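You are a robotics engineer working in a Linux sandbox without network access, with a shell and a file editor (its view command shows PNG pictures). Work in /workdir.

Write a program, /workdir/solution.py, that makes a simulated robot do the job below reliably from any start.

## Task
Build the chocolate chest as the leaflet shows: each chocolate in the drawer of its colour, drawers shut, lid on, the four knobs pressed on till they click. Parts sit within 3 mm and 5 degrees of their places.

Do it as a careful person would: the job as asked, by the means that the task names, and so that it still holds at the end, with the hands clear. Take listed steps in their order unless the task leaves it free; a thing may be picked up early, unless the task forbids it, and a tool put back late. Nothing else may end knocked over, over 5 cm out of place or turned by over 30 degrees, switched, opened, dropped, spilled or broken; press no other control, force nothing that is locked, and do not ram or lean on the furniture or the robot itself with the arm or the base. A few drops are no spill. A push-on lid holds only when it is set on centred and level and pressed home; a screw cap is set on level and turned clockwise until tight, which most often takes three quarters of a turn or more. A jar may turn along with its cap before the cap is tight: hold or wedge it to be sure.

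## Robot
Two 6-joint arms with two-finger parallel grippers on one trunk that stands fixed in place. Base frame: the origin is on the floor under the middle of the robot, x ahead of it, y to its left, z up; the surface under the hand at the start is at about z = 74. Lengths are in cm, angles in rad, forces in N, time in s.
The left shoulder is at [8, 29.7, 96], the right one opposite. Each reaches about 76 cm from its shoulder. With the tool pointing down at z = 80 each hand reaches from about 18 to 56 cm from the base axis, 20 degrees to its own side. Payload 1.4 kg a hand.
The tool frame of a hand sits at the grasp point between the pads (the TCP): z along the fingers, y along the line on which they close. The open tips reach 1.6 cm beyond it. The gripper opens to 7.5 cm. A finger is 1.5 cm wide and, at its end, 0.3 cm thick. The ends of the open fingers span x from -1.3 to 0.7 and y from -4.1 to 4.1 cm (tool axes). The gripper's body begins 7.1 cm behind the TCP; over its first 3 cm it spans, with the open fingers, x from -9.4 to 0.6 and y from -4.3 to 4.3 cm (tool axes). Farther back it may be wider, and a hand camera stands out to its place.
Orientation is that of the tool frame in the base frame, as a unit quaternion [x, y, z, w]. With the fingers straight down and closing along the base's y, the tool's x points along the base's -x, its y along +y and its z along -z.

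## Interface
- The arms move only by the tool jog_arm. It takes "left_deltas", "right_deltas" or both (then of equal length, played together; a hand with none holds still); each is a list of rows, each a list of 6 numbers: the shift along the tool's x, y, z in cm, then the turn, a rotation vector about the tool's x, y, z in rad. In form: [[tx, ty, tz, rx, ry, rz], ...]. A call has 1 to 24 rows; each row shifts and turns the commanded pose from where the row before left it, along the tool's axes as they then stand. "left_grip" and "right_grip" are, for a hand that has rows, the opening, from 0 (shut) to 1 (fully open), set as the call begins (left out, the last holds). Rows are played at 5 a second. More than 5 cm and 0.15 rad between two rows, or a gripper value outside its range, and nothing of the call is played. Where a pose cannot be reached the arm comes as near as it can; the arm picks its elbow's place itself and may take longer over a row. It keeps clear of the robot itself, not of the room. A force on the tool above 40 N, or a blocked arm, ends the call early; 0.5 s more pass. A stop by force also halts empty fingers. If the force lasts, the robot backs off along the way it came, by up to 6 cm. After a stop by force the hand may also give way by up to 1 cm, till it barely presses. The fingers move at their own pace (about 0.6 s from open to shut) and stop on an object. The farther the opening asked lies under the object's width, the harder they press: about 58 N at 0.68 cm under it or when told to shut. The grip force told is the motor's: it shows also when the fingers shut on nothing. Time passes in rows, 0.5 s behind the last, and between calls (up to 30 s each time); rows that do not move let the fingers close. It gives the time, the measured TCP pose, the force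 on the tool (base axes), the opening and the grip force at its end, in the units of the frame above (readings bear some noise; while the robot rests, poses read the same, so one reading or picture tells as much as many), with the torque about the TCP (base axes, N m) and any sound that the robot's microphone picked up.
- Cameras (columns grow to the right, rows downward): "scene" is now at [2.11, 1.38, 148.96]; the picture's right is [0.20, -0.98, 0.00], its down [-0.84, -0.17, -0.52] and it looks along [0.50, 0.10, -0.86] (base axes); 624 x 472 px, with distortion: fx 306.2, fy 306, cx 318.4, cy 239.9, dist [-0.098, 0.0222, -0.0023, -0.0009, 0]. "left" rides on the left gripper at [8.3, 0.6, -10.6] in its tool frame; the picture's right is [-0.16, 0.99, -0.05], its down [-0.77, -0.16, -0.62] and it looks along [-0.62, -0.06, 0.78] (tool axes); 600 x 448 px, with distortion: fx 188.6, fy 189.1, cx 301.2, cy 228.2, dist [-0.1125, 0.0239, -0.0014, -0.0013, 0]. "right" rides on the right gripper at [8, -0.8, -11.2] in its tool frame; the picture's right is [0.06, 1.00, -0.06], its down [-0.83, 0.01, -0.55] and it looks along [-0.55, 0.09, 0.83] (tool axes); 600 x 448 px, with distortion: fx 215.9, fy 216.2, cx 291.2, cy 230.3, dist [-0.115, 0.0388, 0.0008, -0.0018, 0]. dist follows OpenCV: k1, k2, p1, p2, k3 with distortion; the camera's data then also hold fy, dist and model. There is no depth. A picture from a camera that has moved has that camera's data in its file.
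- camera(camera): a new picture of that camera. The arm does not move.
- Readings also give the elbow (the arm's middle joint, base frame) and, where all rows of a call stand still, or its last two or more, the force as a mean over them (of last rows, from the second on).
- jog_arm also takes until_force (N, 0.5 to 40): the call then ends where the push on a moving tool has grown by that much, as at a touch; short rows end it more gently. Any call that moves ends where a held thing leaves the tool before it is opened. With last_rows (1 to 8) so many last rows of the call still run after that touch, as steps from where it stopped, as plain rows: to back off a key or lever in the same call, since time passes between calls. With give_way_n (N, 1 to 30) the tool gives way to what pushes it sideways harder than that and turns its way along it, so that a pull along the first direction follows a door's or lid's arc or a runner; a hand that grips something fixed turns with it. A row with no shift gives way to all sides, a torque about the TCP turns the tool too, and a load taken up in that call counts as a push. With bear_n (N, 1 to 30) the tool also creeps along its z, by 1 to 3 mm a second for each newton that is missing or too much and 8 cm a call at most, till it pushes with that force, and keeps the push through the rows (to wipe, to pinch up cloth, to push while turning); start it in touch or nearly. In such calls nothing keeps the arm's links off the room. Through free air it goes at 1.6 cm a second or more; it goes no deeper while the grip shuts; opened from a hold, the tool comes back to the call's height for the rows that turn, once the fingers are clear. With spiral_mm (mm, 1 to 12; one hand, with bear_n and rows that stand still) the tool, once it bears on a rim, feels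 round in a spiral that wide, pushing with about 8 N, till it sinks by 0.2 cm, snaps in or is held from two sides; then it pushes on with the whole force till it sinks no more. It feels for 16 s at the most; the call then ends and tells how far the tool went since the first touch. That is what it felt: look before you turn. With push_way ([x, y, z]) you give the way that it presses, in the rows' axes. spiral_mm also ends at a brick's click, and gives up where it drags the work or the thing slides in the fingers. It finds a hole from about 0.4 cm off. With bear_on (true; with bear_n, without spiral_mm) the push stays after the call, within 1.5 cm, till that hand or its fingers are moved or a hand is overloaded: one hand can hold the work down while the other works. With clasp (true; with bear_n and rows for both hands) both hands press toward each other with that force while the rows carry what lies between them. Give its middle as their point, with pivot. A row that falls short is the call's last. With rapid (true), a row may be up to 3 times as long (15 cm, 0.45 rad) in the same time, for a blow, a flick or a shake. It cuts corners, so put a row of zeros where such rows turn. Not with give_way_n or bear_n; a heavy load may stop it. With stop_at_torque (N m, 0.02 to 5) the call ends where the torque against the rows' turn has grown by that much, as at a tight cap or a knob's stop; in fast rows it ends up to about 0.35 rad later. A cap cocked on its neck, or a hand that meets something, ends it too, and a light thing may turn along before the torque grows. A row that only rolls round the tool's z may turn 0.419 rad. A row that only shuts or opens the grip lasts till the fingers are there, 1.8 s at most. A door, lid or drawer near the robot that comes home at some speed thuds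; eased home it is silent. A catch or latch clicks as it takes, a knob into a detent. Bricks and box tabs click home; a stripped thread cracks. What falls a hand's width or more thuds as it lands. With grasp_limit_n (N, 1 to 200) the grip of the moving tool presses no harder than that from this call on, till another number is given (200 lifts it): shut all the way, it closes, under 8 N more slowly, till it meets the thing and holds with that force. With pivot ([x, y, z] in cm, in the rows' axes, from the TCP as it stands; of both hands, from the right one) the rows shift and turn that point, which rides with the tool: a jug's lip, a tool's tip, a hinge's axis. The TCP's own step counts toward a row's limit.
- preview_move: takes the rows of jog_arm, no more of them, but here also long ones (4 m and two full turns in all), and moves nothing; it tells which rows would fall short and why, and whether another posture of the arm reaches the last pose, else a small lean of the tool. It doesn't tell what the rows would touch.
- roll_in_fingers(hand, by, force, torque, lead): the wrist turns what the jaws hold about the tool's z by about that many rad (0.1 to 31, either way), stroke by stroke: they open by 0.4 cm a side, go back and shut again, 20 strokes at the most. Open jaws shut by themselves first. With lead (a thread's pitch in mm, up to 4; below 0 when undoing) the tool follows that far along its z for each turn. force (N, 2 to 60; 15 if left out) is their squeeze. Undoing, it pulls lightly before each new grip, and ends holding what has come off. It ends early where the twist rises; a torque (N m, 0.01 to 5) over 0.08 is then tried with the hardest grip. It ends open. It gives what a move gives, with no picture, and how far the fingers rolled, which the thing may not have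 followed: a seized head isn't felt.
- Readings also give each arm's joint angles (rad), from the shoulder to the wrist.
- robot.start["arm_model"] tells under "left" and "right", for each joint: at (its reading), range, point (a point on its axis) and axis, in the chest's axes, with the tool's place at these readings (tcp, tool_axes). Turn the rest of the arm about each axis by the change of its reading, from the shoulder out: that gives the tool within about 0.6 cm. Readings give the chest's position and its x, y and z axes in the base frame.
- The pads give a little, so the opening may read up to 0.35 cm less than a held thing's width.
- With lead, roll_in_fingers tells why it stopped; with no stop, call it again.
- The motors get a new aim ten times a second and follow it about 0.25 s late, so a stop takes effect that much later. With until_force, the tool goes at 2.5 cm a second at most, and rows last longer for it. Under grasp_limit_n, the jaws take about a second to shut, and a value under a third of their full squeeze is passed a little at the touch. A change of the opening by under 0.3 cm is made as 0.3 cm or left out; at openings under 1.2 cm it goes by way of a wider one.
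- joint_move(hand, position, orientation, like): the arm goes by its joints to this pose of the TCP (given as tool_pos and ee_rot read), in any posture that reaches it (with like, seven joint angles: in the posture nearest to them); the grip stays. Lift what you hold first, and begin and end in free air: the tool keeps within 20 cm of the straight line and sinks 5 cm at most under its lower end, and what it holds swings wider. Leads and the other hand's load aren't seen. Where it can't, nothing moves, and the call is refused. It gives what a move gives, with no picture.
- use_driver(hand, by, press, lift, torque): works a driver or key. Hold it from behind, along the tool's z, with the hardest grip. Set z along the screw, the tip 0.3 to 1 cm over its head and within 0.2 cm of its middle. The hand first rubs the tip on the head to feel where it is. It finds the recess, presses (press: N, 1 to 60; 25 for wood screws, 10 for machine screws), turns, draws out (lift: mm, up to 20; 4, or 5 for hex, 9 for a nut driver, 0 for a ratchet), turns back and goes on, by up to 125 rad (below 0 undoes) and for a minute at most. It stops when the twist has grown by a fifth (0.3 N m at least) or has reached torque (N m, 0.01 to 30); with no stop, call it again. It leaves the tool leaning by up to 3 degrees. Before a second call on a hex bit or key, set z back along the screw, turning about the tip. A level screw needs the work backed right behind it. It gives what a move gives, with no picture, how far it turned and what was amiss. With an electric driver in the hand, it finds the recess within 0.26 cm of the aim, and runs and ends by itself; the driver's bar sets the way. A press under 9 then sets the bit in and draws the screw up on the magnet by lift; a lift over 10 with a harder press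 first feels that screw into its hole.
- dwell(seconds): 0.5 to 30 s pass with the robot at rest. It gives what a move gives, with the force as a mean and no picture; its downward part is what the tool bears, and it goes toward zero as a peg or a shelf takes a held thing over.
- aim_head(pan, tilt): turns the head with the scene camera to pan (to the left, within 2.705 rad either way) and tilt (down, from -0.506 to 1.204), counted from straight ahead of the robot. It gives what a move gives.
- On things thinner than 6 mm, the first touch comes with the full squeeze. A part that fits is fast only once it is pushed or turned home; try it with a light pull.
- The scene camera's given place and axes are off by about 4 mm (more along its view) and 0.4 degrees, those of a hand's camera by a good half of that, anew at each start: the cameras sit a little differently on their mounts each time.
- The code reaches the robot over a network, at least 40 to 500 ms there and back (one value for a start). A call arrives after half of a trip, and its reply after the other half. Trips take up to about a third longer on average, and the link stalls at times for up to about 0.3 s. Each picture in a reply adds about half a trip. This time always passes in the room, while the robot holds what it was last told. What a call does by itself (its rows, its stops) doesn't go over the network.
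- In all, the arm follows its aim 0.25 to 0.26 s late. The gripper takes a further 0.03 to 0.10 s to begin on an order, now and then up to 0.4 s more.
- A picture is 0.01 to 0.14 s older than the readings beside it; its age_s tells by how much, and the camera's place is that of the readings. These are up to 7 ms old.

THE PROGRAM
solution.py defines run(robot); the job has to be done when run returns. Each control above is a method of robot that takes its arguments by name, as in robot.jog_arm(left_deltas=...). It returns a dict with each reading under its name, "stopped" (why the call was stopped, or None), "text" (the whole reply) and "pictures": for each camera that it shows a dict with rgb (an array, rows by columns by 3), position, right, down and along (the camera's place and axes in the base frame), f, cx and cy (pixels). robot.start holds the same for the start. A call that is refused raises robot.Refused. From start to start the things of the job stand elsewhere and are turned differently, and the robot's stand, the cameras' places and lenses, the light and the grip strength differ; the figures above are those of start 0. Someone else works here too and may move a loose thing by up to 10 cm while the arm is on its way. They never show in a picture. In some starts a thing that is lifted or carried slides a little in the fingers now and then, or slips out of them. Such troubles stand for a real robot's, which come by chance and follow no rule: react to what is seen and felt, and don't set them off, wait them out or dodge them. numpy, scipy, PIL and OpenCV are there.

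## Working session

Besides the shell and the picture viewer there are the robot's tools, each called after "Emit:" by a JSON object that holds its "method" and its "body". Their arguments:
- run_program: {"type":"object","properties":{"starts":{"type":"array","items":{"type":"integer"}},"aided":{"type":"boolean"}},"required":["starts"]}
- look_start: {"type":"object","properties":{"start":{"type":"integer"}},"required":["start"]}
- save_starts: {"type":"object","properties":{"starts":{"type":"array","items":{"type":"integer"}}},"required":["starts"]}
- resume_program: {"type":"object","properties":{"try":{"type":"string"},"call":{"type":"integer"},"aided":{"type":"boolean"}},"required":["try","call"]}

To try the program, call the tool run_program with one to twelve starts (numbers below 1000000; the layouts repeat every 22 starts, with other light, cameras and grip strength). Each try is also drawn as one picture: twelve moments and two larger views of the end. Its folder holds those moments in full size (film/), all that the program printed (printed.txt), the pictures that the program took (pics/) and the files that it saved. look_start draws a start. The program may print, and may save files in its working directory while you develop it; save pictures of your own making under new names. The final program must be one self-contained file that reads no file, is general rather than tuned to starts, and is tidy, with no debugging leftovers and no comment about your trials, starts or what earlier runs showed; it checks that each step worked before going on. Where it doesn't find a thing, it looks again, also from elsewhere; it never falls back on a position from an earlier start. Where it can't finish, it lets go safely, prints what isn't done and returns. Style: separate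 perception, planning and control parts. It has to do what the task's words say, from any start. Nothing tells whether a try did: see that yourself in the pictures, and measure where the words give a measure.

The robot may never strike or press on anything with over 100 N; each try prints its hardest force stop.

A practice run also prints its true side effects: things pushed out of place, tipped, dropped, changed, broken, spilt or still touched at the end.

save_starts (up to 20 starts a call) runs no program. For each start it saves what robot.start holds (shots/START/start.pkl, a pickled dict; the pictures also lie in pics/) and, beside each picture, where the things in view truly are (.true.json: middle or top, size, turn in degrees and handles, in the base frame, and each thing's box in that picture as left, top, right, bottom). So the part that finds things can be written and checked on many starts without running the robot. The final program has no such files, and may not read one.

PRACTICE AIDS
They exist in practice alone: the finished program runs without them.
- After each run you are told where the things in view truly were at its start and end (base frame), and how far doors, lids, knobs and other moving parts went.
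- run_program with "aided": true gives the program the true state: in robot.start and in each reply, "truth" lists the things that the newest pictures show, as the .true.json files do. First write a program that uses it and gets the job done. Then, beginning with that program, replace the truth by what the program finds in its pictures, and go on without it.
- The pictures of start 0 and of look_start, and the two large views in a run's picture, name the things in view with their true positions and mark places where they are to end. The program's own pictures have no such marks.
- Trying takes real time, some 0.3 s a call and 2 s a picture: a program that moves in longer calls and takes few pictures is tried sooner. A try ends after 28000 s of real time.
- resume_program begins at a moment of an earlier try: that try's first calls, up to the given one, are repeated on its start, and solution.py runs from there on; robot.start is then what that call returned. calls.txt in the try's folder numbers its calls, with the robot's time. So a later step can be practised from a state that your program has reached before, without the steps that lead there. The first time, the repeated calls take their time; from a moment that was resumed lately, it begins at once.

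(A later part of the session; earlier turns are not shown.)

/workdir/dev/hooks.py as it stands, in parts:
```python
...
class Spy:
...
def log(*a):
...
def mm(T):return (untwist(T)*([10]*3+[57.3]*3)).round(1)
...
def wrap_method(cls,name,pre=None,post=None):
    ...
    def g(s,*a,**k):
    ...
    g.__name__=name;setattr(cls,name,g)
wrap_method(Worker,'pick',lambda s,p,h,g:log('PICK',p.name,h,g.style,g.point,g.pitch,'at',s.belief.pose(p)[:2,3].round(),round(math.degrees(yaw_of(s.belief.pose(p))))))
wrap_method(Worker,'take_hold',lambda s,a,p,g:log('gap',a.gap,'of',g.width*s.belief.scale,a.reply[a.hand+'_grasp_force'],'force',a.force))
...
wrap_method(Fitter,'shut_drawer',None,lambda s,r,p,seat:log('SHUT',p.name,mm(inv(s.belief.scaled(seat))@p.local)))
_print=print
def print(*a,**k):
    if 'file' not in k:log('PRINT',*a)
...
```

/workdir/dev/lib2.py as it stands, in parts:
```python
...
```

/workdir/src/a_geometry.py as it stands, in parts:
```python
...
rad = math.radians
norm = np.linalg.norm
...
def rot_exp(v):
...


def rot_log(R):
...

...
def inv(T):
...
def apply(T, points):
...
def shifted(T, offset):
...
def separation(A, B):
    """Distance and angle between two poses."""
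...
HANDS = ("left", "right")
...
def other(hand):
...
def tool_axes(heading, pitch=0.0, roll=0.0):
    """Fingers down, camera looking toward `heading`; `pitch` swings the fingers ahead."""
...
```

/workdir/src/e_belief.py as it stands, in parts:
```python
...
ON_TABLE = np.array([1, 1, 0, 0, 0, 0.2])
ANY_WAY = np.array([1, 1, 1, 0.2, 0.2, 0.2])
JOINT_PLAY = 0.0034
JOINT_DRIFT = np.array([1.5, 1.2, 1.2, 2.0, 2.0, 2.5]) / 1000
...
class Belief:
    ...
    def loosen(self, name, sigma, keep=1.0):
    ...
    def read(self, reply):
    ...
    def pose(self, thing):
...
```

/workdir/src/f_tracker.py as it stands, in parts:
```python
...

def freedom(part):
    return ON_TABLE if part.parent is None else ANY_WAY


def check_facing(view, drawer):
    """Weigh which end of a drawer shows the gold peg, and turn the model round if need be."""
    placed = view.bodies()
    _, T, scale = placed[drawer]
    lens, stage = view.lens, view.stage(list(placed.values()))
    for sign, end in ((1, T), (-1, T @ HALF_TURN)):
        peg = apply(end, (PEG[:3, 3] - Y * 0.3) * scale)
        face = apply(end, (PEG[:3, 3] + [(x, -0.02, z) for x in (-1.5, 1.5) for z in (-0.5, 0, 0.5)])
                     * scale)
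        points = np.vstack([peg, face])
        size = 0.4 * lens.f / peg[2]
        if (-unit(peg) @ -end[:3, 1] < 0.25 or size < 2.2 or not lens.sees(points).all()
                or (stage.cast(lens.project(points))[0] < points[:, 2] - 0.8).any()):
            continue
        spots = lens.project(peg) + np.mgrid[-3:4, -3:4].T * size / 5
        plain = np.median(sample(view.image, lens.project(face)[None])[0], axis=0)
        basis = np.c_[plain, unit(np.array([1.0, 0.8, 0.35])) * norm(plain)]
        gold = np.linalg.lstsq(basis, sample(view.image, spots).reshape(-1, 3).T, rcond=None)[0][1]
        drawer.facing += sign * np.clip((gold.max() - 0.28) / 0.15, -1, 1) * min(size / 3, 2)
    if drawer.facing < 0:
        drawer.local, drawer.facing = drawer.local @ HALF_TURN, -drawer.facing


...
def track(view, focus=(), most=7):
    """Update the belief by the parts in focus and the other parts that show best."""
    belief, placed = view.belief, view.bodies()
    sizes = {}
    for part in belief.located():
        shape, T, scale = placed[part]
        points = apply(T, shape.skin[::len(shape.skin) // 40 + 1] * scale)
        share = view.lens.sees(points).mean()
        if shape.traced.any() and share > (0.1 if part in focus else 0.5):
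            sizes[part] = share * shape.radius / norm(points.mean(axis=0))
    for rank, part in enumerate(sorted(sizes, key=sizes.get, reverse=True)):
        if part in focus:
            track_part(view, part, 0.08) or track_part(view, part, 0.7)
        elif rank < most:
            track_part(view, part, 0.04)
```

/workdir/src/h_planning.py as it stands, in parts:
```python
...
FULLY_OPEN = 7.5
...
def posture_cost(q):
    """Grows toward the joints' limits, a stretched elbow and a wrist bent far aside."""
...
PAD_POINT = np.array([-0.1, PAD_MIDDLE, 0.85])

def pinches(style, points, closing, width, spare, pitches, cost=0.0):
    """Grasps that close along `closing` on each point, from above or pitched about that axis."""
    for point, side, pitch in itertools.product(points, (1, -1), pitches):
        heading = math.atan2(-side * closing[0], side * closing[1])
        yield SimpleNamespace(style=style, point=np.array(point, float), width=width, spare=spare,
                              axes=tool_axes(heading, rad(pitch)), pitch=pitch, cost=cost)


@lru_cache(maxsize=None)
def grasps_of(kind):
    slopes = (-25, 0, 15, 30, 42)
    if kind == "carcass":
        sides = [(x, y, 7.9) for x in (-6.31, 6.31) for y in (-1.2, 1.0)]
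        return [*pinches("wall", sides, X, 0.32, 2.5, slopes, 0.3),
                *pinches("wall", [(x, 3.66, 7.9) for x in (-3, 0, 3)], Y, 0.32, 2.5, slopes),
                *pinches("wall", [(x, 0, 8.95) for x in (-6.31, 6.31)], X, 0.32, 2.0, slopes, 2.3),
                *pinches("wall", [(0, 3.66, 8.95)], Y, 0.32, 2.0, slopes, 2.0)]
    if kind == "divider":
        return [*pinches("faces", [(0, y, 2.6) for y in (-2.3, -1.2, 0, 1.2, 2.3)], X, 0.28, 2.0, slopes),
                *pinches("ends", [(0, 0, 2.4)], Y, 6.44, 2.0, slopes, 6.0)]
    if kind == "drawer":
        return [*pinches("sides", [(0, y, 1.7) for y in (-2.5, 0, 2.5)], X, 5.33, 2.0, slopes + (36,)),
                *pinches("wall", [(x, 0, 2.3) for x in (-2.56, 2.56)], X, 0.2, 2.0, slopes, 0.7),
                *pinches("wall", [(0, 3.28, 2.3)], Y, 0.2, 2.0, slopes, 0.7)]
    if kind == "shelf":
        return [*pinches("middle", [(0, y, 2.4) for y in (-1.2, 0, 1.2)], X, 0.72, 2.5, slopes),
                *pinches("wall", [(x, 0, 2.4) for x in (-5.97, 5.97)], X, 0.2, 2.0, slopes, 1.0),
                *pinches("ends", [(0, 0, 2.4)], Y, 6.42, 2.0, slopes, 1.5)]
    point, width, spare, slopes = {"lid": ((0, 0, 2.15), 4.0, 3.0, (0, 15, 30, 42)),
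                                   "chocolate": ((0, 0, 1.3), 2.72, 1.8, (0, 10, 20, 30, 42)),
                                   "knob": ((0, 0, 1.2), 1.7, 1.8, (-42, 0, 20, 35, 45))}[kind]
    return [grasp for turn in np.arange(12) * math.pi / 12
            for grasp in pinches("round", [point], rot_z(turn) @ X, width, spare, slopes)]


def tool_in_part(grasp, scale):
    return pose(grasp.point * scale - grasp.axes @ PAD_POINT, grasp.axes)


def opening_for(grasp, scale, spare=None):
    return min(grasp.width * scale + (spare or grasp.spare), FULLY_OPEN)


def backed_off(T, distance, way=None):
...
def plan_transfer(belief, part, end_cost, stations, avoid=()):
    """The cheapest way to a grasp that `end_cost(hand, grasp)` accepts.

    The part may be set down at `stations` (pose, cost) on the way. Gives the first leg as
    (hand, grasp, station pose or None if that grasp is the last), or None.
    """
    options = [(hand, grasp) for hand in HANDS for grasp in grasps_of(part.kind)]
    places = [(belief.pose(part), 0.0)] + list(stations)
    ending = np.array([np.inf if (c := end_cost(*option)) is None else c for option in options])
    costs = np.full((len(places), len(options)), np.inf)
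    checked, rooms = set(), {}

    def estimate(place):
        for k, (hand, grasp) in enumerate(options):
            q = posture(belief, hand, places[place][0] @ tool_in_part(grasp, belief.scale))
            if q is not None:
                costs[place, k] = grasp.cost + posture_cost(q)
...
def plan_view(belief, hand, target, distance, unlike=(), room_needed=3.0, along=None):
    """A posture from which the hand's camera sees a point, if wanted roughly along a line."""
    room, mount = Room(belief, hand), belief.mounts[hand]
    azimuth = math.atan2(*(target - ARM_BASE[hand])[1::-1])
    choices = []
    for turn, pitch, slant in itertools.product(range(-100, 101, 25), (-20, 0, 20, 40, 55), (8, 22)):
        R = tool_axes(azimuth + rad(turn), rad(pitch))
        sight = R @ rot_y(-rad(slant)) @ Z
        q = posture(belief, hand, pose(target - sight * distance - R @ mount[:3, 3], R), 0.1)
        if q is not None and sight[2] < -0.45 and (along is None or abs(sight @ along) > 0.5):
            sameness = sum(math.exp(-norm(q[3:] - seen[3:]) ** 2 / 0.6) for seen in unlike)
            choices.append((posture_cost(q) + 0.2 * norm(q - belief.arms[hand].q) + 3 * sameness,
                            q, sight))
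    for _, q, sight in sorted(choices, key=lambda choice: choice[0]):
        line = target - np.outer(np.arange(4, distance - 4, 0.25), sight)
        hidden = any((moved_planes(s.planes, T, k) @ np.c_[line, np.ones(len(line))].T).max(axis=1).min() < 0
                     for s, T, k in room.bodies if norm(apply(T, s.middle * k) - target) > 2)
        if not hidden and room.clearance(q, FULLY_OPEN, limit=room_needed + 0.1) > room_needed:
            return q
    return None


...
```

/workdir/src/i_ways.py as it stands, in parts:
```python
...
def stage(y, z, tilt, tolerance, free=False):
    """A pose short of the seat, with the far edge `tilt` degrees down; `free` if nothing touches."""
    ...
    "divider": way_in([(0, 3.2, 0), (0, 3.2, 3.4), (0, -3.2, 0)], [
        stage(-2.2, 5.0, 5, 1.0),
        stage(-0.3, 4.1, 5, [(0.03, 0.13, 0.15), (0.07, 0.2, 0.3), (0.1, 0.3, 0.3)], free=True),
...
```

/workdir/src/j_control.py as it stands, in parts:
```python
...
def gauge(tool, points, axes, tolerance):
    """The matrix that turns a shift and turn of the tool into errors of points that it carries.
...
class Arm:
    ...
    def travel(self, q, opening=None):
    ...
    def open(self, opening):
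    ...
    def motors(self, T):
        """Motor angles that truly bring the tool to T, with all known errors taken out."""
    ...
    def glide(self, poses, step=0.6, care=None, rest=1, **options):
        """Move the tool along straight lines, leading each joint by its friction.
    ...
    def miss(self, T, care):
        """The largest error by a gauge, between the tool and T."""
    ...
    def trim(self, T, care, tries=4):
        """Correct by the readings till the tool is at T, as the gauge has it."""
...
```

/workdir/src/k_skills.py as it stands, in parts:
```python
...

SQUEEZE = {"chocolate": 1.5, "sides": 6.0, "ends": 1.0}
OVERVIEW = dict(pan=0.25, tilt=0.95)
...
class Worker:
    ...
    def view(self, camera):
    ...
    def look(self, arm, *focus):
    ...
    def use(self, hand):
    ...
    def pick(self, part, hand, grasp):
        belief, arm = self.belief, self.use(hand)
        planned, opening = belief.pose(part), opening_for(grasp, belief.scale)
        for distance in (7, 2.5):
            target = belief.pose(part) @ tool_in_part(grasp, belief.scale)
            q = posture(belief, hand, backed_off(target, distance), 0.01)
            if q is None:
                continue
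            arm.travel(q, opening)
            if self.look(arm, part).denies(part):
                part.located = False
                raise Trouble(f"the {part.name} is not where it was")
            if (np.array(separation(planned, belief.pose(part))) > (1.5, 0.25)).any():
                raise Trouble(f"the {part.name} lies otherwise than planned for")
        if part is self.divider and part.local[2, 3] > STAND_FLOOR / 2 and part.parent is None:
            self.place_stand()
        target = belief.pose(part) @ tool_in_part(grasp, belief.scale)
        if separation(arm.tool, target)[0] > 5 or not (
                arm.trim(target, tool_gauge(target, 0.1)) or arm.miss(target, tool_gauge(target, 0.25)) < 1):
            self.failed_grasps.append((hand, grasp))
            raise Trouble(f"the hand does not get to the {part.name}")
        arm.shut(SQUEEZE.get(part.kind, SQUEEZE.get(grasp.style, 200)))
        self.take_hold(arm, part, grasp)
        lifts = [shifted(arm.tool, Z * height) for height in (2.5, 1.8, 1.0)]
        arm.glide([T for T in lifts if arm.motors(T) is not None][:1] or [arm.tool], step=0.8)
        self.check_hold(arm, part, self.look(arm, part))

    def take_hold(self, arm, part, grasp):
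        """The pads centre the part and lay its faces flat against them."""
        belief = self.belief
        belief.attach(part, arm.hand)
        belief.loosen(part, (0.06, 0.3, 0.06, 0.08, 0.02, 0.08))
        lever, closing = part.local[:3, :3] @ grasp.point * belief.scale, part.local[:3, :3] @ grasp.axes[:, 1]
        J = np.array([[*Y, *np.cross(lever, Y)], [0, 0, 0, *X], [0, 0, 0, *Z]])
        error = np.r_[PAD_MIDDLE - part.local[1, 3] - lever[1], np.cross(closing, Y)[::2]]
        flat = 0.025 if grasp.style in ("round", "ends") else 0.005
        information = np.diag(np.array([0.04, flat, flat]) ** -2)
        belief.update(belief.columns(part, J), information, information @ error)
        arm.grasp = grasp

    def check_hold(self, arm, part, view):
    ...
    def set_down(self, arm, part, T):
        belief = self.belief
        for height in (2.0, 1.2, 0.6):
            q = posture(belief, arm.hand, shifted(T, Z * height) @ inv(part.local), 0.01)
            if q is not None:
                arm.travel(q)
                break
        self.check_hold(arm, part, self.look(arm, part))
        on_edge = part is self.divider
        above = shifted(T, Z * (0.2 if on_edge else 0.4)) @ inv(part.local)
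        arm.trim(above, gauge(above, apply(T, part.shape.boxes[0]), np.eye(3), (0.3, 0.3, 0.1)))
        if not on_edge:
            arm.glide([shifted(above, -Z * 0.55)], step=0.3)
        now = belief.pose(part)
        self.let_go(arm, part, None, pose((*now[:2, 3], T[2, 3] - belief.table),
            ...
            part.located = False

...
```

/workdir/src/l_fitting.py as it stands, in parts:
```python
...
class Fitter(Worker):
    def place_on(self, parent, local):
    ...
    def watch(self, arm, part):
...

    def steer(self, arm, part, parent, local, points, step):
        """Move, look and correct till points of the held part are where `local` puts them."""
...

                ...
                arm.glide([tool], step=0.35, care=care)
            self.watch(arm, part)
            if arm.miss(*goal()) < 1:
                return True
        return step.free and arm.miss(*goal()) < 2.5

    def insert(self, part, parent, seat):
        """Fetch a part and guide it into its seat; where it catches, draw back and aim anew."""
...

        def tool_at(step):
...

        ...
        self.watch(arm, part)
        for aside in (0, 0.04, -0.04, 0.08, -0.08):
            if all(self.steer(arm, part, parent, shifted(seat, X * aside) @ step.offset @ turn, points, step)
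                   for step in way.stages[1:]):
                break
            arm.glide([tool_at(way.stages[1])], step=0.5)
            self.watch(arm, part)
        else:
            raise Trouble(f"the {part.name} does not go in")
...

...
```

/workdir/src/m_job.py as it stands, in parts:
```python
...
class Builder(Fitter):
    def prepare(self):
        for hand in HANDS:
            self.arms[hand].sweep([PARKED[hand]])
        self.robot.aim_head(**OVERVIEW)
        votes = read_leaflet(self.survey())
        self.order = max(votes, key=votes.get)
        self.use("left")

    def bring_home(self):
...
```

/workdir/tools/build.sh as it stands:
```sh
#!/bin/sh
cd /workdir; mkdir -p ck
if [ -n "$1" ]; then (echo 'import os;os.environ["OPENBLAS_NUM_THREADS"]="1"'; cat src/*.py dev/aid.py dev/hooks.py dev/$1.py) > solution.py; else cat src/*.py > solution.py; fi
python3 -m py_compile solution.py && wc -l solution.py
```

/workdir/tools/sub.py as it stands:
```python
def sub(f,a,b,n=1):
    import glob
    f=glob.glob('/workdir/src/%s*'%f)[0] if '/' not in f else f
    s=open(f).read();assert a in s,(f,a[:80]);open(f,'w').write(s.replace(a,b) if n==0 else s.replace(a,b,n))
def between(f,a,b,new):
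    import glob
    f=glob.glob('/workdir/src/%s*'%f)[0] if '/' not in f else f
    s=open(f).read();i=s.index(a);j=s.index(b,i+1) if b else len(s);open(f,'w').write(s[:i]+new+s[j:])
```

```bash
cd /workdir && python3 - <<'E'
exec(open('/workdir/tools/sub.py').read())
between('h','def pinches','@lru_cache','''def pinches(style, points, closing, width, spare, pitches, cost=0.0, leans=(0,)):
    """Grasps that close along `closing` on each point, from above or pitched about that axis.

    A lean tips the pads out of true as they close, for more reach; the part then follows them.
    """
    for point, side, pitch, lean in itertools.product(points, (1, -1), pitches, leans):
        heading = math.atan2(-side * closing[0], side * closing[1])
        yield SimpleNamespace(style=style, point=np.array(point, float), width=width, spare=spare,
                              axes=tool_axes(heading, rad(pitch)), pitch=pitch,
                              lean=rot_exp(np.cross(Z, closing) * rad(lean)), cost=cost + 0.25 * abs(lean))


''')
between('h','        return [*pinches("faces"','    if kind == "drawer"','''        return [*pinches("faces", [(0, y, 2.7) for y in (-2.3, -1.2, 0, 1.2, 2.3)], X, 0.28, 2.0,
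                         (20, 30, 42), leans=(0, -4, 4, -8, 8, -11, 11, -14, 14))]
''')
sub('h','''def tool_in_part(grasp, scale):
    return pose(grasp.point * scale - grasp.axes @ PAD_POINT, grasp.axes)
''','''def tool_in_part(grasp, scale):
    axes = grasp.lean @ grasp.axes
    return pose(grasp.point * scale - axes @ PAD_POINT, axes)


def settled(grasp):
    return SimpleNamespace(**{**vars(grasp), "lean": np.eye(3), "cost": 0.0})
''')
sub('h','(c := end_cost(*option)) is None else c for option in options])','(c := end_cost(hand, settled(grasp))) is None else c\n                       for hand, grasp in options])')
sub('k','"ends": 1.0}','"ends": 1.0, "faces": 12.0}')
sub('k','''        on_edge = part is self.divider
        above = shifted(T, Z * (0.2 if on_edge else 0.4)) @ inv(part.local)
        arm.trim(above, gauge(above, apply(T, part.shape.boxes[0]), np.eye(3), (0.3, 0.3, 0.1)))
        if not on_edge:
            arm.glide([shifted(above, -Z * 0.55)], step=0.3)
''','''        above = shifted(T, Z * 0.4) @ inv(part.local)
        arm.trim(above, gauge(above, apply(T, part.shape.boxes[0]), np.eye(3), (0.3, 0.3, 0.12)))
        arm.glide([shifted(above, -Z * 0.5)], step=0.3)
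''')
sub('k','''        lifts = [shifted(arm.tool, Z * height) for height in (2.5, 1.8, 1.0)]
        arm.glide([T for T in lifts if arm.motors(T) is not None][:1] or [arm.tool], step=0.8)
''','''        up = planned[:3, :3] @ grasp.lean @ planned[2, :3]
        lifts = [shifted(arm.tool, up * height) for height in (2.5, 1.8, 1.0)]
        arm.glide([T for T in lifts if arm.motors(T) is not None][:1] or [arm.tool], step=0.6)
''')
sub('k','        arm.grasp = grasp\n','        arm.grasp = settled(grasp)\n')
sub('k','''        belief = self.belief
        zone =''','''        belief = self.belief
        if part is self.divider:
            return []
        zone =''')
sub('/workdir/dev/hooks.py',"g.point,g.pitch,","g.point,g.pitch,round(57.3*norm(rot_log(g.lean))),")
E
tools/build.sh x3
```

```text
2339 solution.py
```

Emit:
{"method": "resume_program", "body": {"try": "010_start0", "call": 75}}

```text
start 0: the program ran to its end; ended at 175 s after 34 calls; force stops 0; side effects: chest divider is still touched; picture: runs/015_start0/film.png
truly, at the start (base frame, cm): chest carcass middle [50.6, 8.3, 78.6], turned 124.0 degrees; gold divider middle [64.2, 48.1, 76.4], turned -6.0 degrees; white shelf insert middle [51.2, 55.6, 75.9], turned -113.0 degrees; gold bow lid middle [52.1, -21.5, 75.6], turned 166.0 degrees; red paper drawer middle [64.4, 26.1, 75.7], turned -115.0 degrees; red foil chocolate middle [63.4, -7.0, 75.2], turned -81.0 degrees; purple paper drawer middle [51.9, 42.6, 75.7], turned 68.0 degrees; purple foil chocolate middle [58.6, 21.2, 75.2], turned -68.0 degrees; green paper drawer middle [49.4, 22.2, 75.7], turned -105.0 degrees; green foil chocolate middle [31.7, 33.2, 75.2], turned 94.0 degrees; blue paper drawer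 middle [66.4, 36.7, 75.7], turned 83.0 degrees; blue foil chocolate middle [63.3, 7.7, 75.2], turned 151.0 degrees; gold drawer knob middle [38.7, 13.2, 75.0], turned 74.0 degrees; gold drawer knob middle [69.9, 19.5, 75.0], turned -83.0 degrees; gold drawer knob middle [51.7, 28.5, 75.0], turned -90.0 degrees; gold drawer knob middle [31.8, -1.9, 75.0], turned -34.0 degrees
truly, at the end (base frame, cm): chest carcass middle [35.4, -1.4, 79.3], turned -136.0 degrees; gold divider middle [35.6, -1.6, 80.6], turned -133.0 degrees; white shelf insert middle [51.2, 55.6, 75.9], turned -113.0 degrees; gold bow lid middle [52.1, -21.5, 75.6], turned 166.0 degrees; red paper drawer middle [64.4, 26.1, 75.7], turned -115.0 degrees; red foil chocolate middle [63.4, -7.0, 75.2], turned -81.0 degrees; purple foil chocolate middle [58.6, 21.2, 75.2], turned -68.0 degrees; green paper drawer middle [49.4, 22.2, 75.7], turned -105.0 degrees; blue paper drawer middle [66.4, 36.7, 75.7], turned 83.0 degrees; blue foil chocolate middle [63.3, 7.7, 75.2], turned 151.0 degrees; gold drawer knob middle [38.7, 13.2, 75.0], turned 74.0 degrees; gold drawer knob middle [69.9, 19.5, 75.0], turned -83.0 degrees; gold drawer knob middle [51.7, 28.5, 75.0], turned -90.0 degrees; large white cake slice middle [42.9, -62.3, 76.9], turned -96.0 degrees; large pink cake slice middle [42.0, -71.3, 76.9], turned -96.0 degrees; large pink cake slice middle [52.3, -63.3, 76.9], turned -96.0 degrees
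the chest is not where it was
cpu 2 calls 109
```

```bash
cd /workdir && cat runs/015_start0/log.txt | cut -c1-210 | head -50
```

```text
[75 130s] RESTORED /workdir/ck/130.3_36.72.pkl home 0.05
[75 130s] PICK divider left faces [0.  2.3 2.7] 42 14 at [64. 48.] 174
[79 138s] look l [-5.2  7.  -0.4 -0.4 -0.1 -1.2] 3 | divider 1 0.94 0.95 0.93 [ 0.2  1.5  0.2  0.1  1.9 -0.7]
[81 140s] look l [ 0.6 -0.9  0.   0.1  0.1  0.1] 1 | divider 1 0.63 0.90 0.90 [-0.1 -0.1  0.1 -0.1  0.2 -0.4]
[85 146s] gap 0.29 of 0.28 12.2 force [-2.05 -0.53  1.44]
[87 148s] look l [ 0.  0.  0. -0.  0. -0.] 1 | divider 1 1.00 0.85 0.73 [-3.3  1.3 -0.6 -0.6  8.4 -2.3]
[91 157s] look l [-0.6  0.8  0.4 -0.4 -0.1 -0.4] 5 | divider 1 0.80 0.81 0.57 [ 0.4  1.9 -4.1  1.8  0.5  0.6] | carcass 1 0.92 0.92 0.96 [0.2 0.1 0.  0.  0.  0.2]
[96 162s] look l [-0.1  1.3  0.9 -0.3 -0.1 -0.2] 5 | divider 1 0.95 0.60 0.79 [-0.2  3.3  0.4 -4.   1.5 -0.1] | carcass 1 0.88 0.94 0.96 [0.1 0.7 0.  0.  0.  0.8]
[101 167s] look l [-0.4  0.6  0.4 -0.1 -0.1 -0.1] 5 | divider 1 0.82 0.55 0.82 [-0.1  1.   0.4 -1.   0.6  0.1] | carcass 1 0.70 0.96 0.94 [0.3 4.8 0.  0.  0.  0. ]
[106 172s] look l [ 0.8  0.2  0.4 -0.1  0.1  0.1] 4 | divider 0 0.00 0.00 0.00 [-0.  0. -0.  0.  0. -0.] | carcass 1 0.51 0.95 0.93 [-0.4  8.4  0.   0.   0.  -0.2]
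[109 174s] look l [-0.7  0.2  0.2 -0.1 -0.1 -0.1] 4 | divider 1 0.75 0.64 0.78 [-0.1 -2.4 -0.6 -0.   0.8 -0.1] | carcass 0 0.24 0.88 0.94 [ 0. -0.  0.  0.  0. -0.]
[109 174s] PRINT the chest is not where it was
```

```bash
cd /workdir && python3 tools/ov.py 015 2 230 3 81 87 91 96 101 106
```

```text
(no output)
```

View /tmp/ov.png

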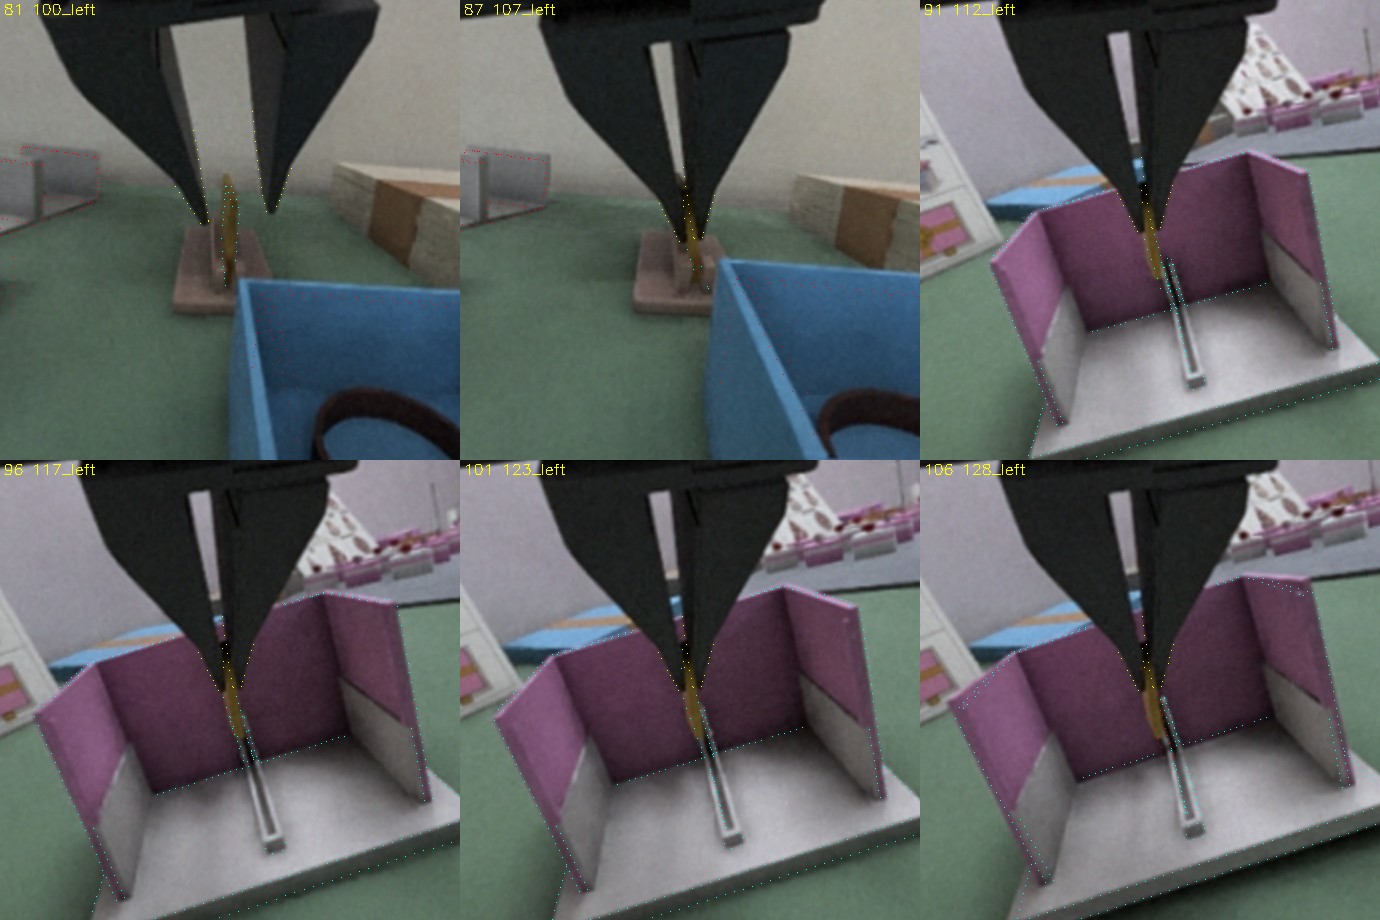

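```bash
cd /workdir && python3 tools/ov.py 015 5 90 3 87 91 96; python3 - <<'E'
exec(open('/workdir/dev/lib2.py').read())
for c in (81,87,91,96,101):
    d=pickle.load(open('/workdir/runs/015_start0/ov/%03d.pkl'%c,'rb'));I={k:T for k,T,*_ in d[5]}
    L=inv(I['left'])@I['divider',None];print(c,'normal in tool',L[:3,0].round(3),'grasp pt',apply(L,(0,2.3,2.7)))
E
```

```text
81 normal in tool [-0.16  0.97 -0.16] grasp pt [-0.23  0.09  2.82]
87 normal in tool [0.07 0.99 0.13] grasp pt [-0.06  0.12  0.73]
91 normal in tool [0.08 0.99 0.13] grasp pt [0.25 0.11 0.92]
96 normal in tool [0.1  0.98 0.15] grasp pt [0.71 0.17 0.66]
101 normal in tool [0.1  0.98 0.16] grasp pt [0.83 0.18 0.56]
```

View /tmp/ov.png

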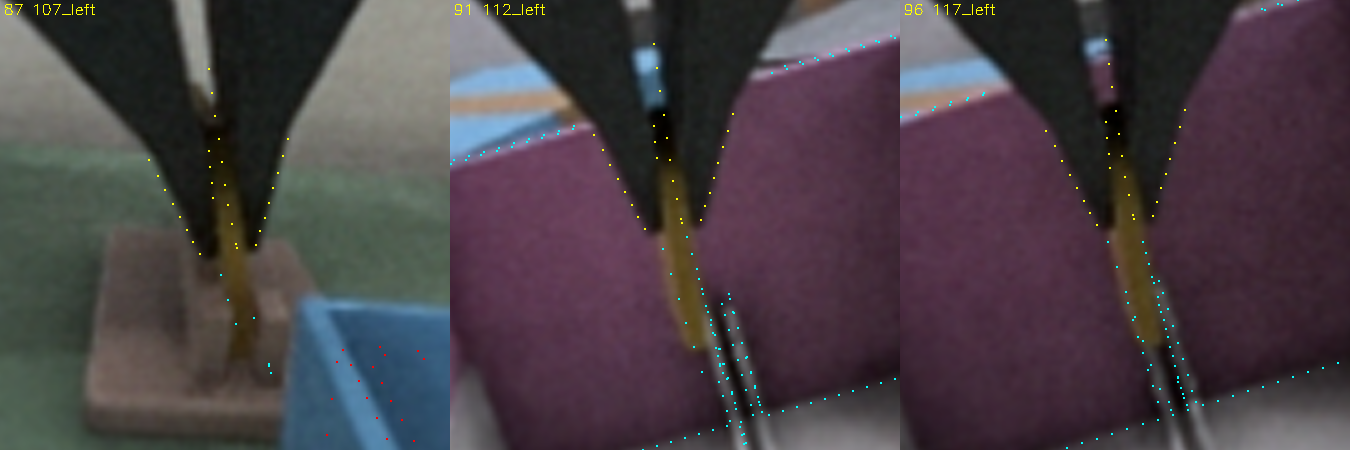

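```bash
cd /workdir && python3 - <<'E'
exec(open('/workdir/tools/sub.py').read())
sub('e','JOINT_PLAY =','''ON_PADS = np.array([1, 0.05, 1, 0.01, 0.25, 0.01])
JOINT_PLAY =''')
between('f','def freedom','def check_facing','''def freedom(part):
    if part.parent in HANDS:
        return ON_PADS + np.array([0, 0.1, 0, 0.1, 0, 0.1]) * (part.kind == "lid")
    return ON_TABLE if part.parent is None else ANY_WAY


''')
sub('f','''        if shape.traced.any() and share >''','''        edge_on = part.kind == "divider" and part.parent == view.name
        if shape.traced.any() and not edge_on and share >''')
sub('h','''        if q is not None and sight[2] < -0.45 and (along is None or abs(sight @ along) > 0.5):
            sameness = sum(math.exp(-norm(q[3:] - seen[3:]) ** 2 / 0.6) for seen in unlike)
            choices.append((posture_cost(q) + 0.2 * norm(q - belief.arms[hand].q) + 3 * sameness,
                            q, sight))
''','''        if q is not None and sight[2] < -0.45:
            sameness = sum(math.exp(-norm(q[3:] - seen[3:]) ** 2 / 0.6) for seen in unlike)
            askew = 0 if along is None else 1 - abs(sight @ along)
            choices.append((posture_cost(q) + 0.2 * norm(q - belief.arms[hand].q) + 3 * sameness
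                            + 5 * askew, q, sight))
''')
sub('i','stage(-2.2, 5.0, 5, 1.0)','stage(-6.0, 5.5, 5, 1.0)')
between('l','    def steer','    def insert','''    def look_from_side(self, arm, plate):
        """A hand sees a plate that it holds only edge on, so the other hand looks at its face."""
        helper, T = self.arms[other(arm.hand)], self.belief.pose(plate)
        q = plan_view(self.belief, helper.hand, apply(T, plate.shape.middle), 22, along=T[:3, 0])
        if q is not None and helper.travel(q, FULLY_OPEN):
            self.belief.loosen(plate, freedom(plate) * 0.3)
            self.look(helper, plate, self.carcass)

    def steer(self, arm, part, parent, local, points, step):
        """Move, look and correct till points of the held part are where `local` puts them."""
        def goal():
            place = self.place_on(parent, local)
            tool = place @ inv(part.local)
            return tool, gauge(tool, apply(place, points * self.belief.scale),
                               self.belief.pose(parent)[:3, :3], step.tolerance)

        chest = self.belief.pose(self.carcass)
        for _ in range(4 if step.free else 2):
            tool, care = goal()
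            if step.free:
                arm.trim(tool, care * 1.2)
            else:
                arm.glide([tool], step=0.35, care=care)
            self.watch(arm, part)
            if arm.miss(*goal()) < 1:
                return True
            if separation(chest, self.belief.pose(self.carcass))[0] > 0.35:
                return False
        return step.free and arm.miss(*goal()) < 2.5

''')
sub('l','''        self.watch(arm, part)
        for aside in (0, 0.04, -0.04, 0.08, -0.08):
''','''        for aside in (0, 0.04, -0.04, 0.08, -0.08):
            self.watch(arm, part)
            if part is self.divider:
                self.look_from_side(arm, part)
''')
sub('l','''            arm.glide([tool_at(way.stages[1])], step=0.5)
            self.watch(arm, part)
''','''            arm.glide([tool_at(step) for step in way.stages[1::-1]])
''')
sub('m','''        self.use("left")
''','''        for hand in HANDS:
            self.use(hand)
''')
E
tools/build.sh x3
```

```text
2357 solution.py
```

Emit:
{"method": "resume_program", "body": {"try": "010_start0", "call": 75}}

```text
start 0: the program ran to its end; ended at 164 s after 26 calls; force stops 0; side effects: none; picture: runs/016_start0/film.png
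truly, at the start (base frame, cm): chest carcass middle [50.6, 8.3, 78.6], turned 124.0 degrees; gold divider middle [64.2, 48.1, 76.4], turned -6.0 degrees; white shelf insert middle [51.2, 55.6, 75.9], turned -113.0 degrees; gold bow lid middle [52.1, -21.5, 75.6], turned 166.0 degrees; red paper drawer middle [64.4, 26.1, 75.7], turned -115.0 degrees; red foil chocolate middle [63.4, -7.0, 75.2], turned -81.0 degrees; purple paper drawer middle [51.9, 42.6, 75.7], turned 68.0 degrees; purple foil chocolate middle [58.6, 21.2, 75.2], turned -68.0 degrees; green paper drawer middle [49.4, 22.2, 75.7], turned -105.0 degrees; green foil chocolate middle [31.7, 33.2, 75.2], turned 94.0 degrees; blue paper drawer middle [66.4, 36.7, 75.7], turned 83.0 degrees; blue foil chocolate middle [63.3, 7.7, 75.2], turned 151.0 degrees; gold drawer knob middle [38.7, 13.2, 75.0], turned 74.0 degrees; gold drawer knob middle [69.9, 19.5, 75.0], turned -83.0 degrees; gold drawer knob middle [51.7, 28.5, 75.0], turned -90.0 degrees; gold drawer knob middle [31.8, -1.9, 75.0], turned -34.0 degrees
truly, at the end (base frame, cm): chest carcass middle [34.3, -0.2, 78.6], turned -136.0 degrees; gold divider middle [64.2, 48.1, 76.4], turned -6.0 degrees; white shelf insert middle [51.2, 55.6, 75.9], turned -113.0 degrees; gold bow lid middle [52.1, -21.5, 75.6], turned 166.0 degrees; red paper drawer middle [64.4, 26.1, 75.7], turned -115.0 degrees; red foil chocolate middle [63.4, -7.0, 75.2], turned -81.0 degrees; purple paper drawer middle [51.9, 42.6, 75.7], turned 68.0 degrees; purple foil chocolate middle [58.6, 21.2, 75.2], turned -68.0 degrees; green paper drawer middle [49.4, 22.2, 75.7], turned -105.0 degrees; green foil chocolate middle [31.7, 33.2, 75.2], turned 94.0 degrees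; blue paper drawer middle [66.4, 36.7, 75.7], turned 83.0 degrees; blue foil chocolate middle [63.3, 7.7, 75.2], turned 151.0 degrees; gold drawer knob middle [38.7, 13.2, 75.0], turned 74.0 degrees; gold drawer knob middle [69.9, 19.5, 75.0], turned -83.0 degrees; gold drawer knob middle [51.7, 28.5, 75.0], turned -90.0 degrees; gold drawer knob middle [37.8, 22.0, 75.0], turned -34.0 degrees
the hand does not get to the divider
the hand does not get to the divider
the hand does not get to the divider
cpu 1 calls 101
```

```bash
cd /workdir && grep -v "look " runs/016_start0/log.txt | cut -c1-210 | head -70
```

```text
[75 130s] RESTORED /workdir/ck/130.3_36.72.pkl home 0.05
[75 130s] PICK divider left faces [0.  2.3 2.7] 42 14 at [64. 48.] 174
[85 145s] PRINT the hand does not get to the divider
[85 145s] PICK divider left faces [0.  2.3 2.7] 42 11 at [64. 48.] 173
[93 155s] PRINT the hand does not get to the divider
[93 155s] PICK divider left faces [0.  1.2 2.7] 42 14 at [64. 48.] 173
[101 164s] PRINT the hand does not get to the divider
```

```bash
cd /workdir && python3 - <<'E'
exec(open('/workdir/tools/sub.py').read())
sub('/workdir/dev/hooks.py','_print=print\n','''def _glide(s,r,poses,**k):
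    q=s.motors(poses[-1])
    log('  glide',s.hand[0],r,'left',mm(inv(poses[-1])@s.tool),'aim-q',((s.aim-s.q)*1000).round().astype(int),'way',getattr(s,'way',np.zeros(6)).astype(int),'dq',None if q is None else ((q-s.q)*1000).round().astype(int),'q2 %.2f'%s.q[2])
wrap_method(Arm,'glide',None,_glide)
_print=print
''')
E
tools/build.sh x3
```

```text
2361 solution.py
```

Emit:
{"method": "resume_program", "body": {"try": "010_start0", "call": 75}}

```text
start 0: the program ran to its end; ended at 373 s after 129 calls; force stops 0; side effects: chest divider is still touched; picture: runs/017_start0/film.png
truly, at the start (base frame, cm): chest carcass middle [50.6, 8.3, 78.6], turned 124.0 degrees; gold divider middle [64.2, 48.1, 76.4], turned -6.0 degrees; white shelf insert middle [51.2, 55.6, 75.9], turned -113.0 degrees; gold bow lid middle [52.1, -21.5, 75.6], turned 166.0 degrees; red paper drawer middle [64.4, 26.1, 75.7], turned -115.0 degrees; red foil chocolate middle [63.4, -7.0, 75.2], turned -81.0 degrees; purple paper drawer middle [51.9, 42.6, 75.7], turned 68.0 degrees; purple foil chocolate middle [58.6, 21.2, 75.2], turned -68.0 degrees; green paper drawer middle [49.4, 22.2, 75.7], turned -105.0 degrees; green foil chocolate middle [31.7, 33.2, 75.2], turned 94.0 degrees; blue paper drawer middle [66.4, 36.7, 75.7], turned 83.0 degrees; blue foil chocolate middle [63.3, 7.7, 75.2], turned 151.0 degrees; gold drawer knob middle [38.7, 13.2, 75.0], turned 74.0 degrees; gold drawer knob middle [69.9, 19.5, 75.0], turned -83.0 degrees; gold drawer knob middle [51.7, 28.5, 75.0], turned -90.0 degrees; gold drawer knob middle [31.8, -1.9, 75.0], turned -34.0 degrees
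truly, at the end (base frame, cm): chest carcass middle [34.3, -0.2, 78.6], turned -136.0 degrees; gold divider middle [26.3, 8.2, 84.2], turned -135.0 degrees; white shelf insert middle [51.2, 55.6, 75.9], turned -113.0 degrees; gold bow lid middle [52.1, -21.5, 75.6], turned 166.0 degrees; red paper drawer middle [64.4, 26.1, 75.7], turned -115.0 degrees; red foil chocolate middle [63.4, -7.0, 75.2], turned -81.0 degrees; purple paper drawer middle [51.9, 42.6, 75.7], turned 68.0 degrees; purple foil chocolate middle [58.6, 21.2, 75.2], turned -68.0 degrees; green paper drawer middle [49.4, 22.2, 75.7], turned -105.0 degrees; green foil chocolate middle [31.7, 33.2, 75.2], turned 94.0 degrees; blue paper drawer middle [66.4, 36.7, 75.7], turned 83.0 degrees; blue foil chocolate middle [63.3, 7.7, 75.2], turned 151.0 degrees; gold drawer knob middle [38.7, 13.2, 75.0], turned 74.0 degrees; gold drawer knob middle [69.9, 19.5, 75.0], turned -83.0 degrees; gold drawer knob middle [51.7, 28.5, 75.0], turned -90.0 degrees; gold drawer knob middle [37.8, 22.0, 75.0], turned -34.0 degrees
the divider does not go in
cpu 6 calls 204
```

```bash
cd /workdir && cat runs/017_start0/log.txt | cut -c1-210 | head -18
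```

```text
[75 130s] RESTORED /workdir/ck/130.3_36.72.pkl home 0.05
[75 130s] PICK divider left faces [0.  2.3 2.7] 42 14 at [64. 48.] 174
[79 138s] look l [-5.   6.   0.2 -0.7 -0.1 -0.8] 2 | divider 1 0.98 0.94 0.96 [ 1.7  3.2  0.6  0.2  1.3 -0.6]
[81 140s] look l [ 0.9 -1.1 -0.2  0.2  0.   0.1] 1 | divider 1 0.57 0.86 0.94 [-0.6 -0.4  0.  -0.   0.9 -0.1]
[82 142s]   glide l True left [-4.4 -3.3 -3.6  0.3 -0.9 -0.3] aim-q [  4  -7  32 -24   1 -10] way [ 1  0  1 -1  0 -1] dq [ -1   7   1   1 -14  -2] q2 -0.83
[83 143s]   glide l True left [-1.2  0.6 -1.9 -0.1 -0.5  0.4] aim-q [ 2 17 -5 -4 -6 -6] way [ 0  1  0  0 -1 -1] dq [ 2  7 -6  0 -9  5] q2 -0.82
[84 144s]   glide l True left [ 0.  -0.  -0.6  0.1  1.4 -0.8] aim-q [ 5 -3  3 -4 -5  6] way [ 1  0  0  0 -1  1] dq [-10   8  -5   0  28 -11] q2 -0.82
[85 147s] gap 0.29 of 0.28 13.0 force [-0.07 -0.39  0.87]
[86 148s]   glide l True left [15.6 -0.7 18.2  1.1  0.1 -0.7] aim-q [ -1 -61   6  81  24   0] way [ 0 -1  1  1  1  0] dq [ -1 -44 -14  74   4  -3] q2 -0.76
[87 148s] look l [0. 0. 0. 0. 0. 0.] 0 | divider unseen
[91 157s] look l [-0.4  1.   0.8 -0.3 -0.1 -0.3] 5 | divider unseen | carcass 1 0.83 0.95 0.92 [ 0.1 -0.1  0.   0.   0.   0.2]
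[93 163s] look r [ 0.7  0.9 -0.4 -0.3  0.2  0.2] 6 | divider 1 1.00 0.67 0.97 [-0.3  0.9  0.6 -0.2  0.1  0. ] | carcass 1 0.93 0.88 1.00 [-0.   0.   0.   0.   0.  -0.1]
[94 165s]   glide l True left [ 15.8   1.5 -18.7   0.4   0.5  -0.7] aim-q [   1  100 -104   -6  -16  -15] way [ 0  1 -1  0 -1 -1] dq [ -8  86 -84  -9  15  -2] q2 0.69
[95 166s]   glide l True left [ 15.1   1.2 -18.1   0.6   0.5  -0.5] aim-q [   0  109 -114   -2  -18  -15] way [ 0  1 -1  0 -1 -1] dq [ -8  84 -81  -8  18   2] q2 0.69
[96 167s]   glide l True left [ 14.1   0.5 -18.6   0.8   0.4  -0.5] aim-q [   0  116 -116   -6  -17  -16] way [ 0  1 -1  0 -1 -1] dq [ -7  85 -78 -11  22   2] q2 0.68
[97 169s]   glide l True left [ 13.6   0.1 -18.2   0.9   0.1  -0.4] aim-q [  -1  120 -125    4  -16  -16] way [ 0  1 -1  0 -1 -1] dq [ -9  86 -82  -5  24   3] q2 0.69
[98 169s] look l [-0.5  0.7  0.3 -0.2 -0.2 -0.1] 5 | divider unseen | carcass 1 0.86 0.94 0.94 [ 0.  -0.   0.   0.   0.   0.1]
[99 171s]   glide l True left [ 15.4   3.  -17.7  -0.1   0.6  -0.4] aim-q [   1  116 -119   -4   -6   -6] way [ 0  1 -1  0  1  0] dq [ -7  82 -80  -9   5   3] q2 0.69
```

```bash
cd /workdir && grep "STEER\|TEXT\|STOP" runs/017_start0/log.txt | cut -c1-210 | head; python3 tools/ov.py 017 1.5 300 3 93 98 $(grep "look r" runs/017_start0/log.txt | sed 's/\[\([0-9]*\).*/\1/' | tail -1)
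```

```text
[113 188s] STEER divider [-0.3  4.1] False [ -0.2 -22.    4.9] [ -0.6 -22.    5.3] F [1. 1. 1.]
[137 231s] STEER divider [-0.3  4.1] False [ -1.4 -55.4  16.8] [ -0.7 -55.4  16.6] F [-0.  1.  0.]
[159 276s] STEER divider [-0.3  4.1] False [  0.6 -53.7  18. ] [  0.6 -53.8  16.7] F [0. 1. 1.]
[181 322s] STEER divider [-0.3  4.1] False [  2.8 -54.1  18.6] [  2.6 -54.2  16.9] F [-0.  0.  0.]
[203 367s] STEER divider [-0.3  4.1] False [  1.4 -55.3  16.1] [  2.1 -55.3  15.8] F [-1.  1. -1.]
```

View /tmp/ov.png

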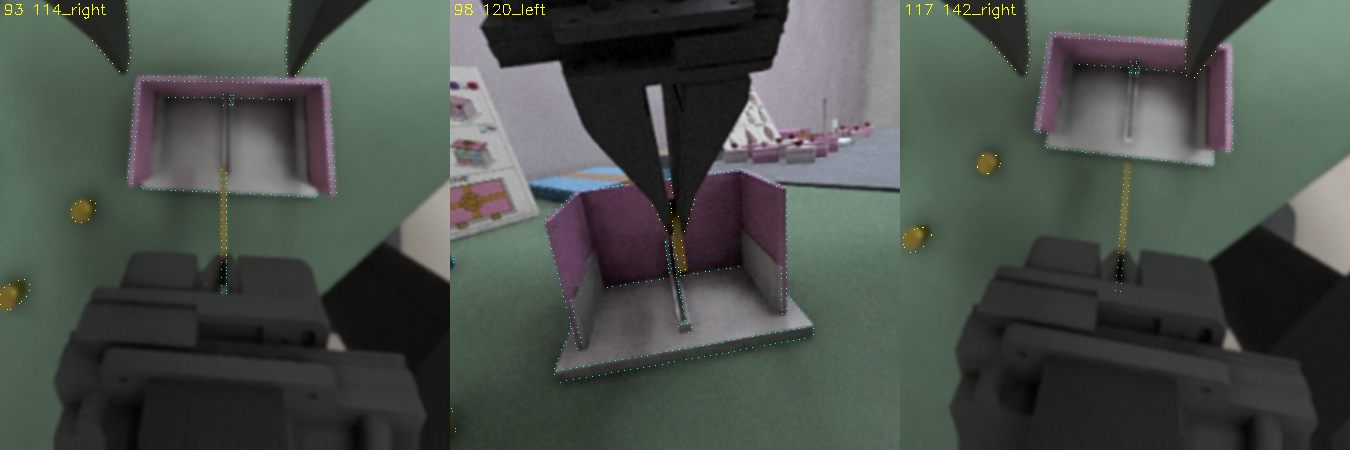

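View /workdir/runs/017_start0/film.png

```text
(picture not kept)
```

```bash
cd /workdir && grep look runs/016_start0/log.txt | cut -c1-150; python3 tools/ov.py 016 2.6 130 4 79 81 87 89
```

```text
[79 138s] look l [-4.6  5.8  0.2 -0.7 -0.1 -0.8] 2 | divider 1 1.00 0.92 0.97 [ 1.4  2.8  0.5  0.2  1.3 -0.5]
[81 140s] look l [-0.2 -1.6 -0.   0.4  0.1 -0.2] 2 | divider 1 0.84 0.89 0.93 [-0.5 -0.5 -0.2 -0.1  0.7 -0.1]
[87 147s] look l [-1.2  1.2  0.4  0.  -0.  -0.5] 3 | divider 1 0.94 0.92 0.90 [-0.1 -0.1 -0.  -0.  -0.   0. ]
[89 149s] look l [-0.2 -0.2  0.8 -0.   0.  -0.1] 3 | divider 1 0.91 0.96 0.94 [ 0.1  0.3  0.   0.   0.1 -0.1]
[95 157s] look l [ 0.1 -0.9 -0.4  0.4  0.  -0.1] 3 | divider 1 0.89 0.95 0.83 [ 0.1  0.3  0.  -0.1  0.2 -0. ]
[97 159s] look l [-0.6 -0.   0.5 -0.1 -0.1 -0.1] 4 | divider 1 0.75 0.95 0.87 [ 0.2  0.4 -0.   0.   0.   0. ]
```

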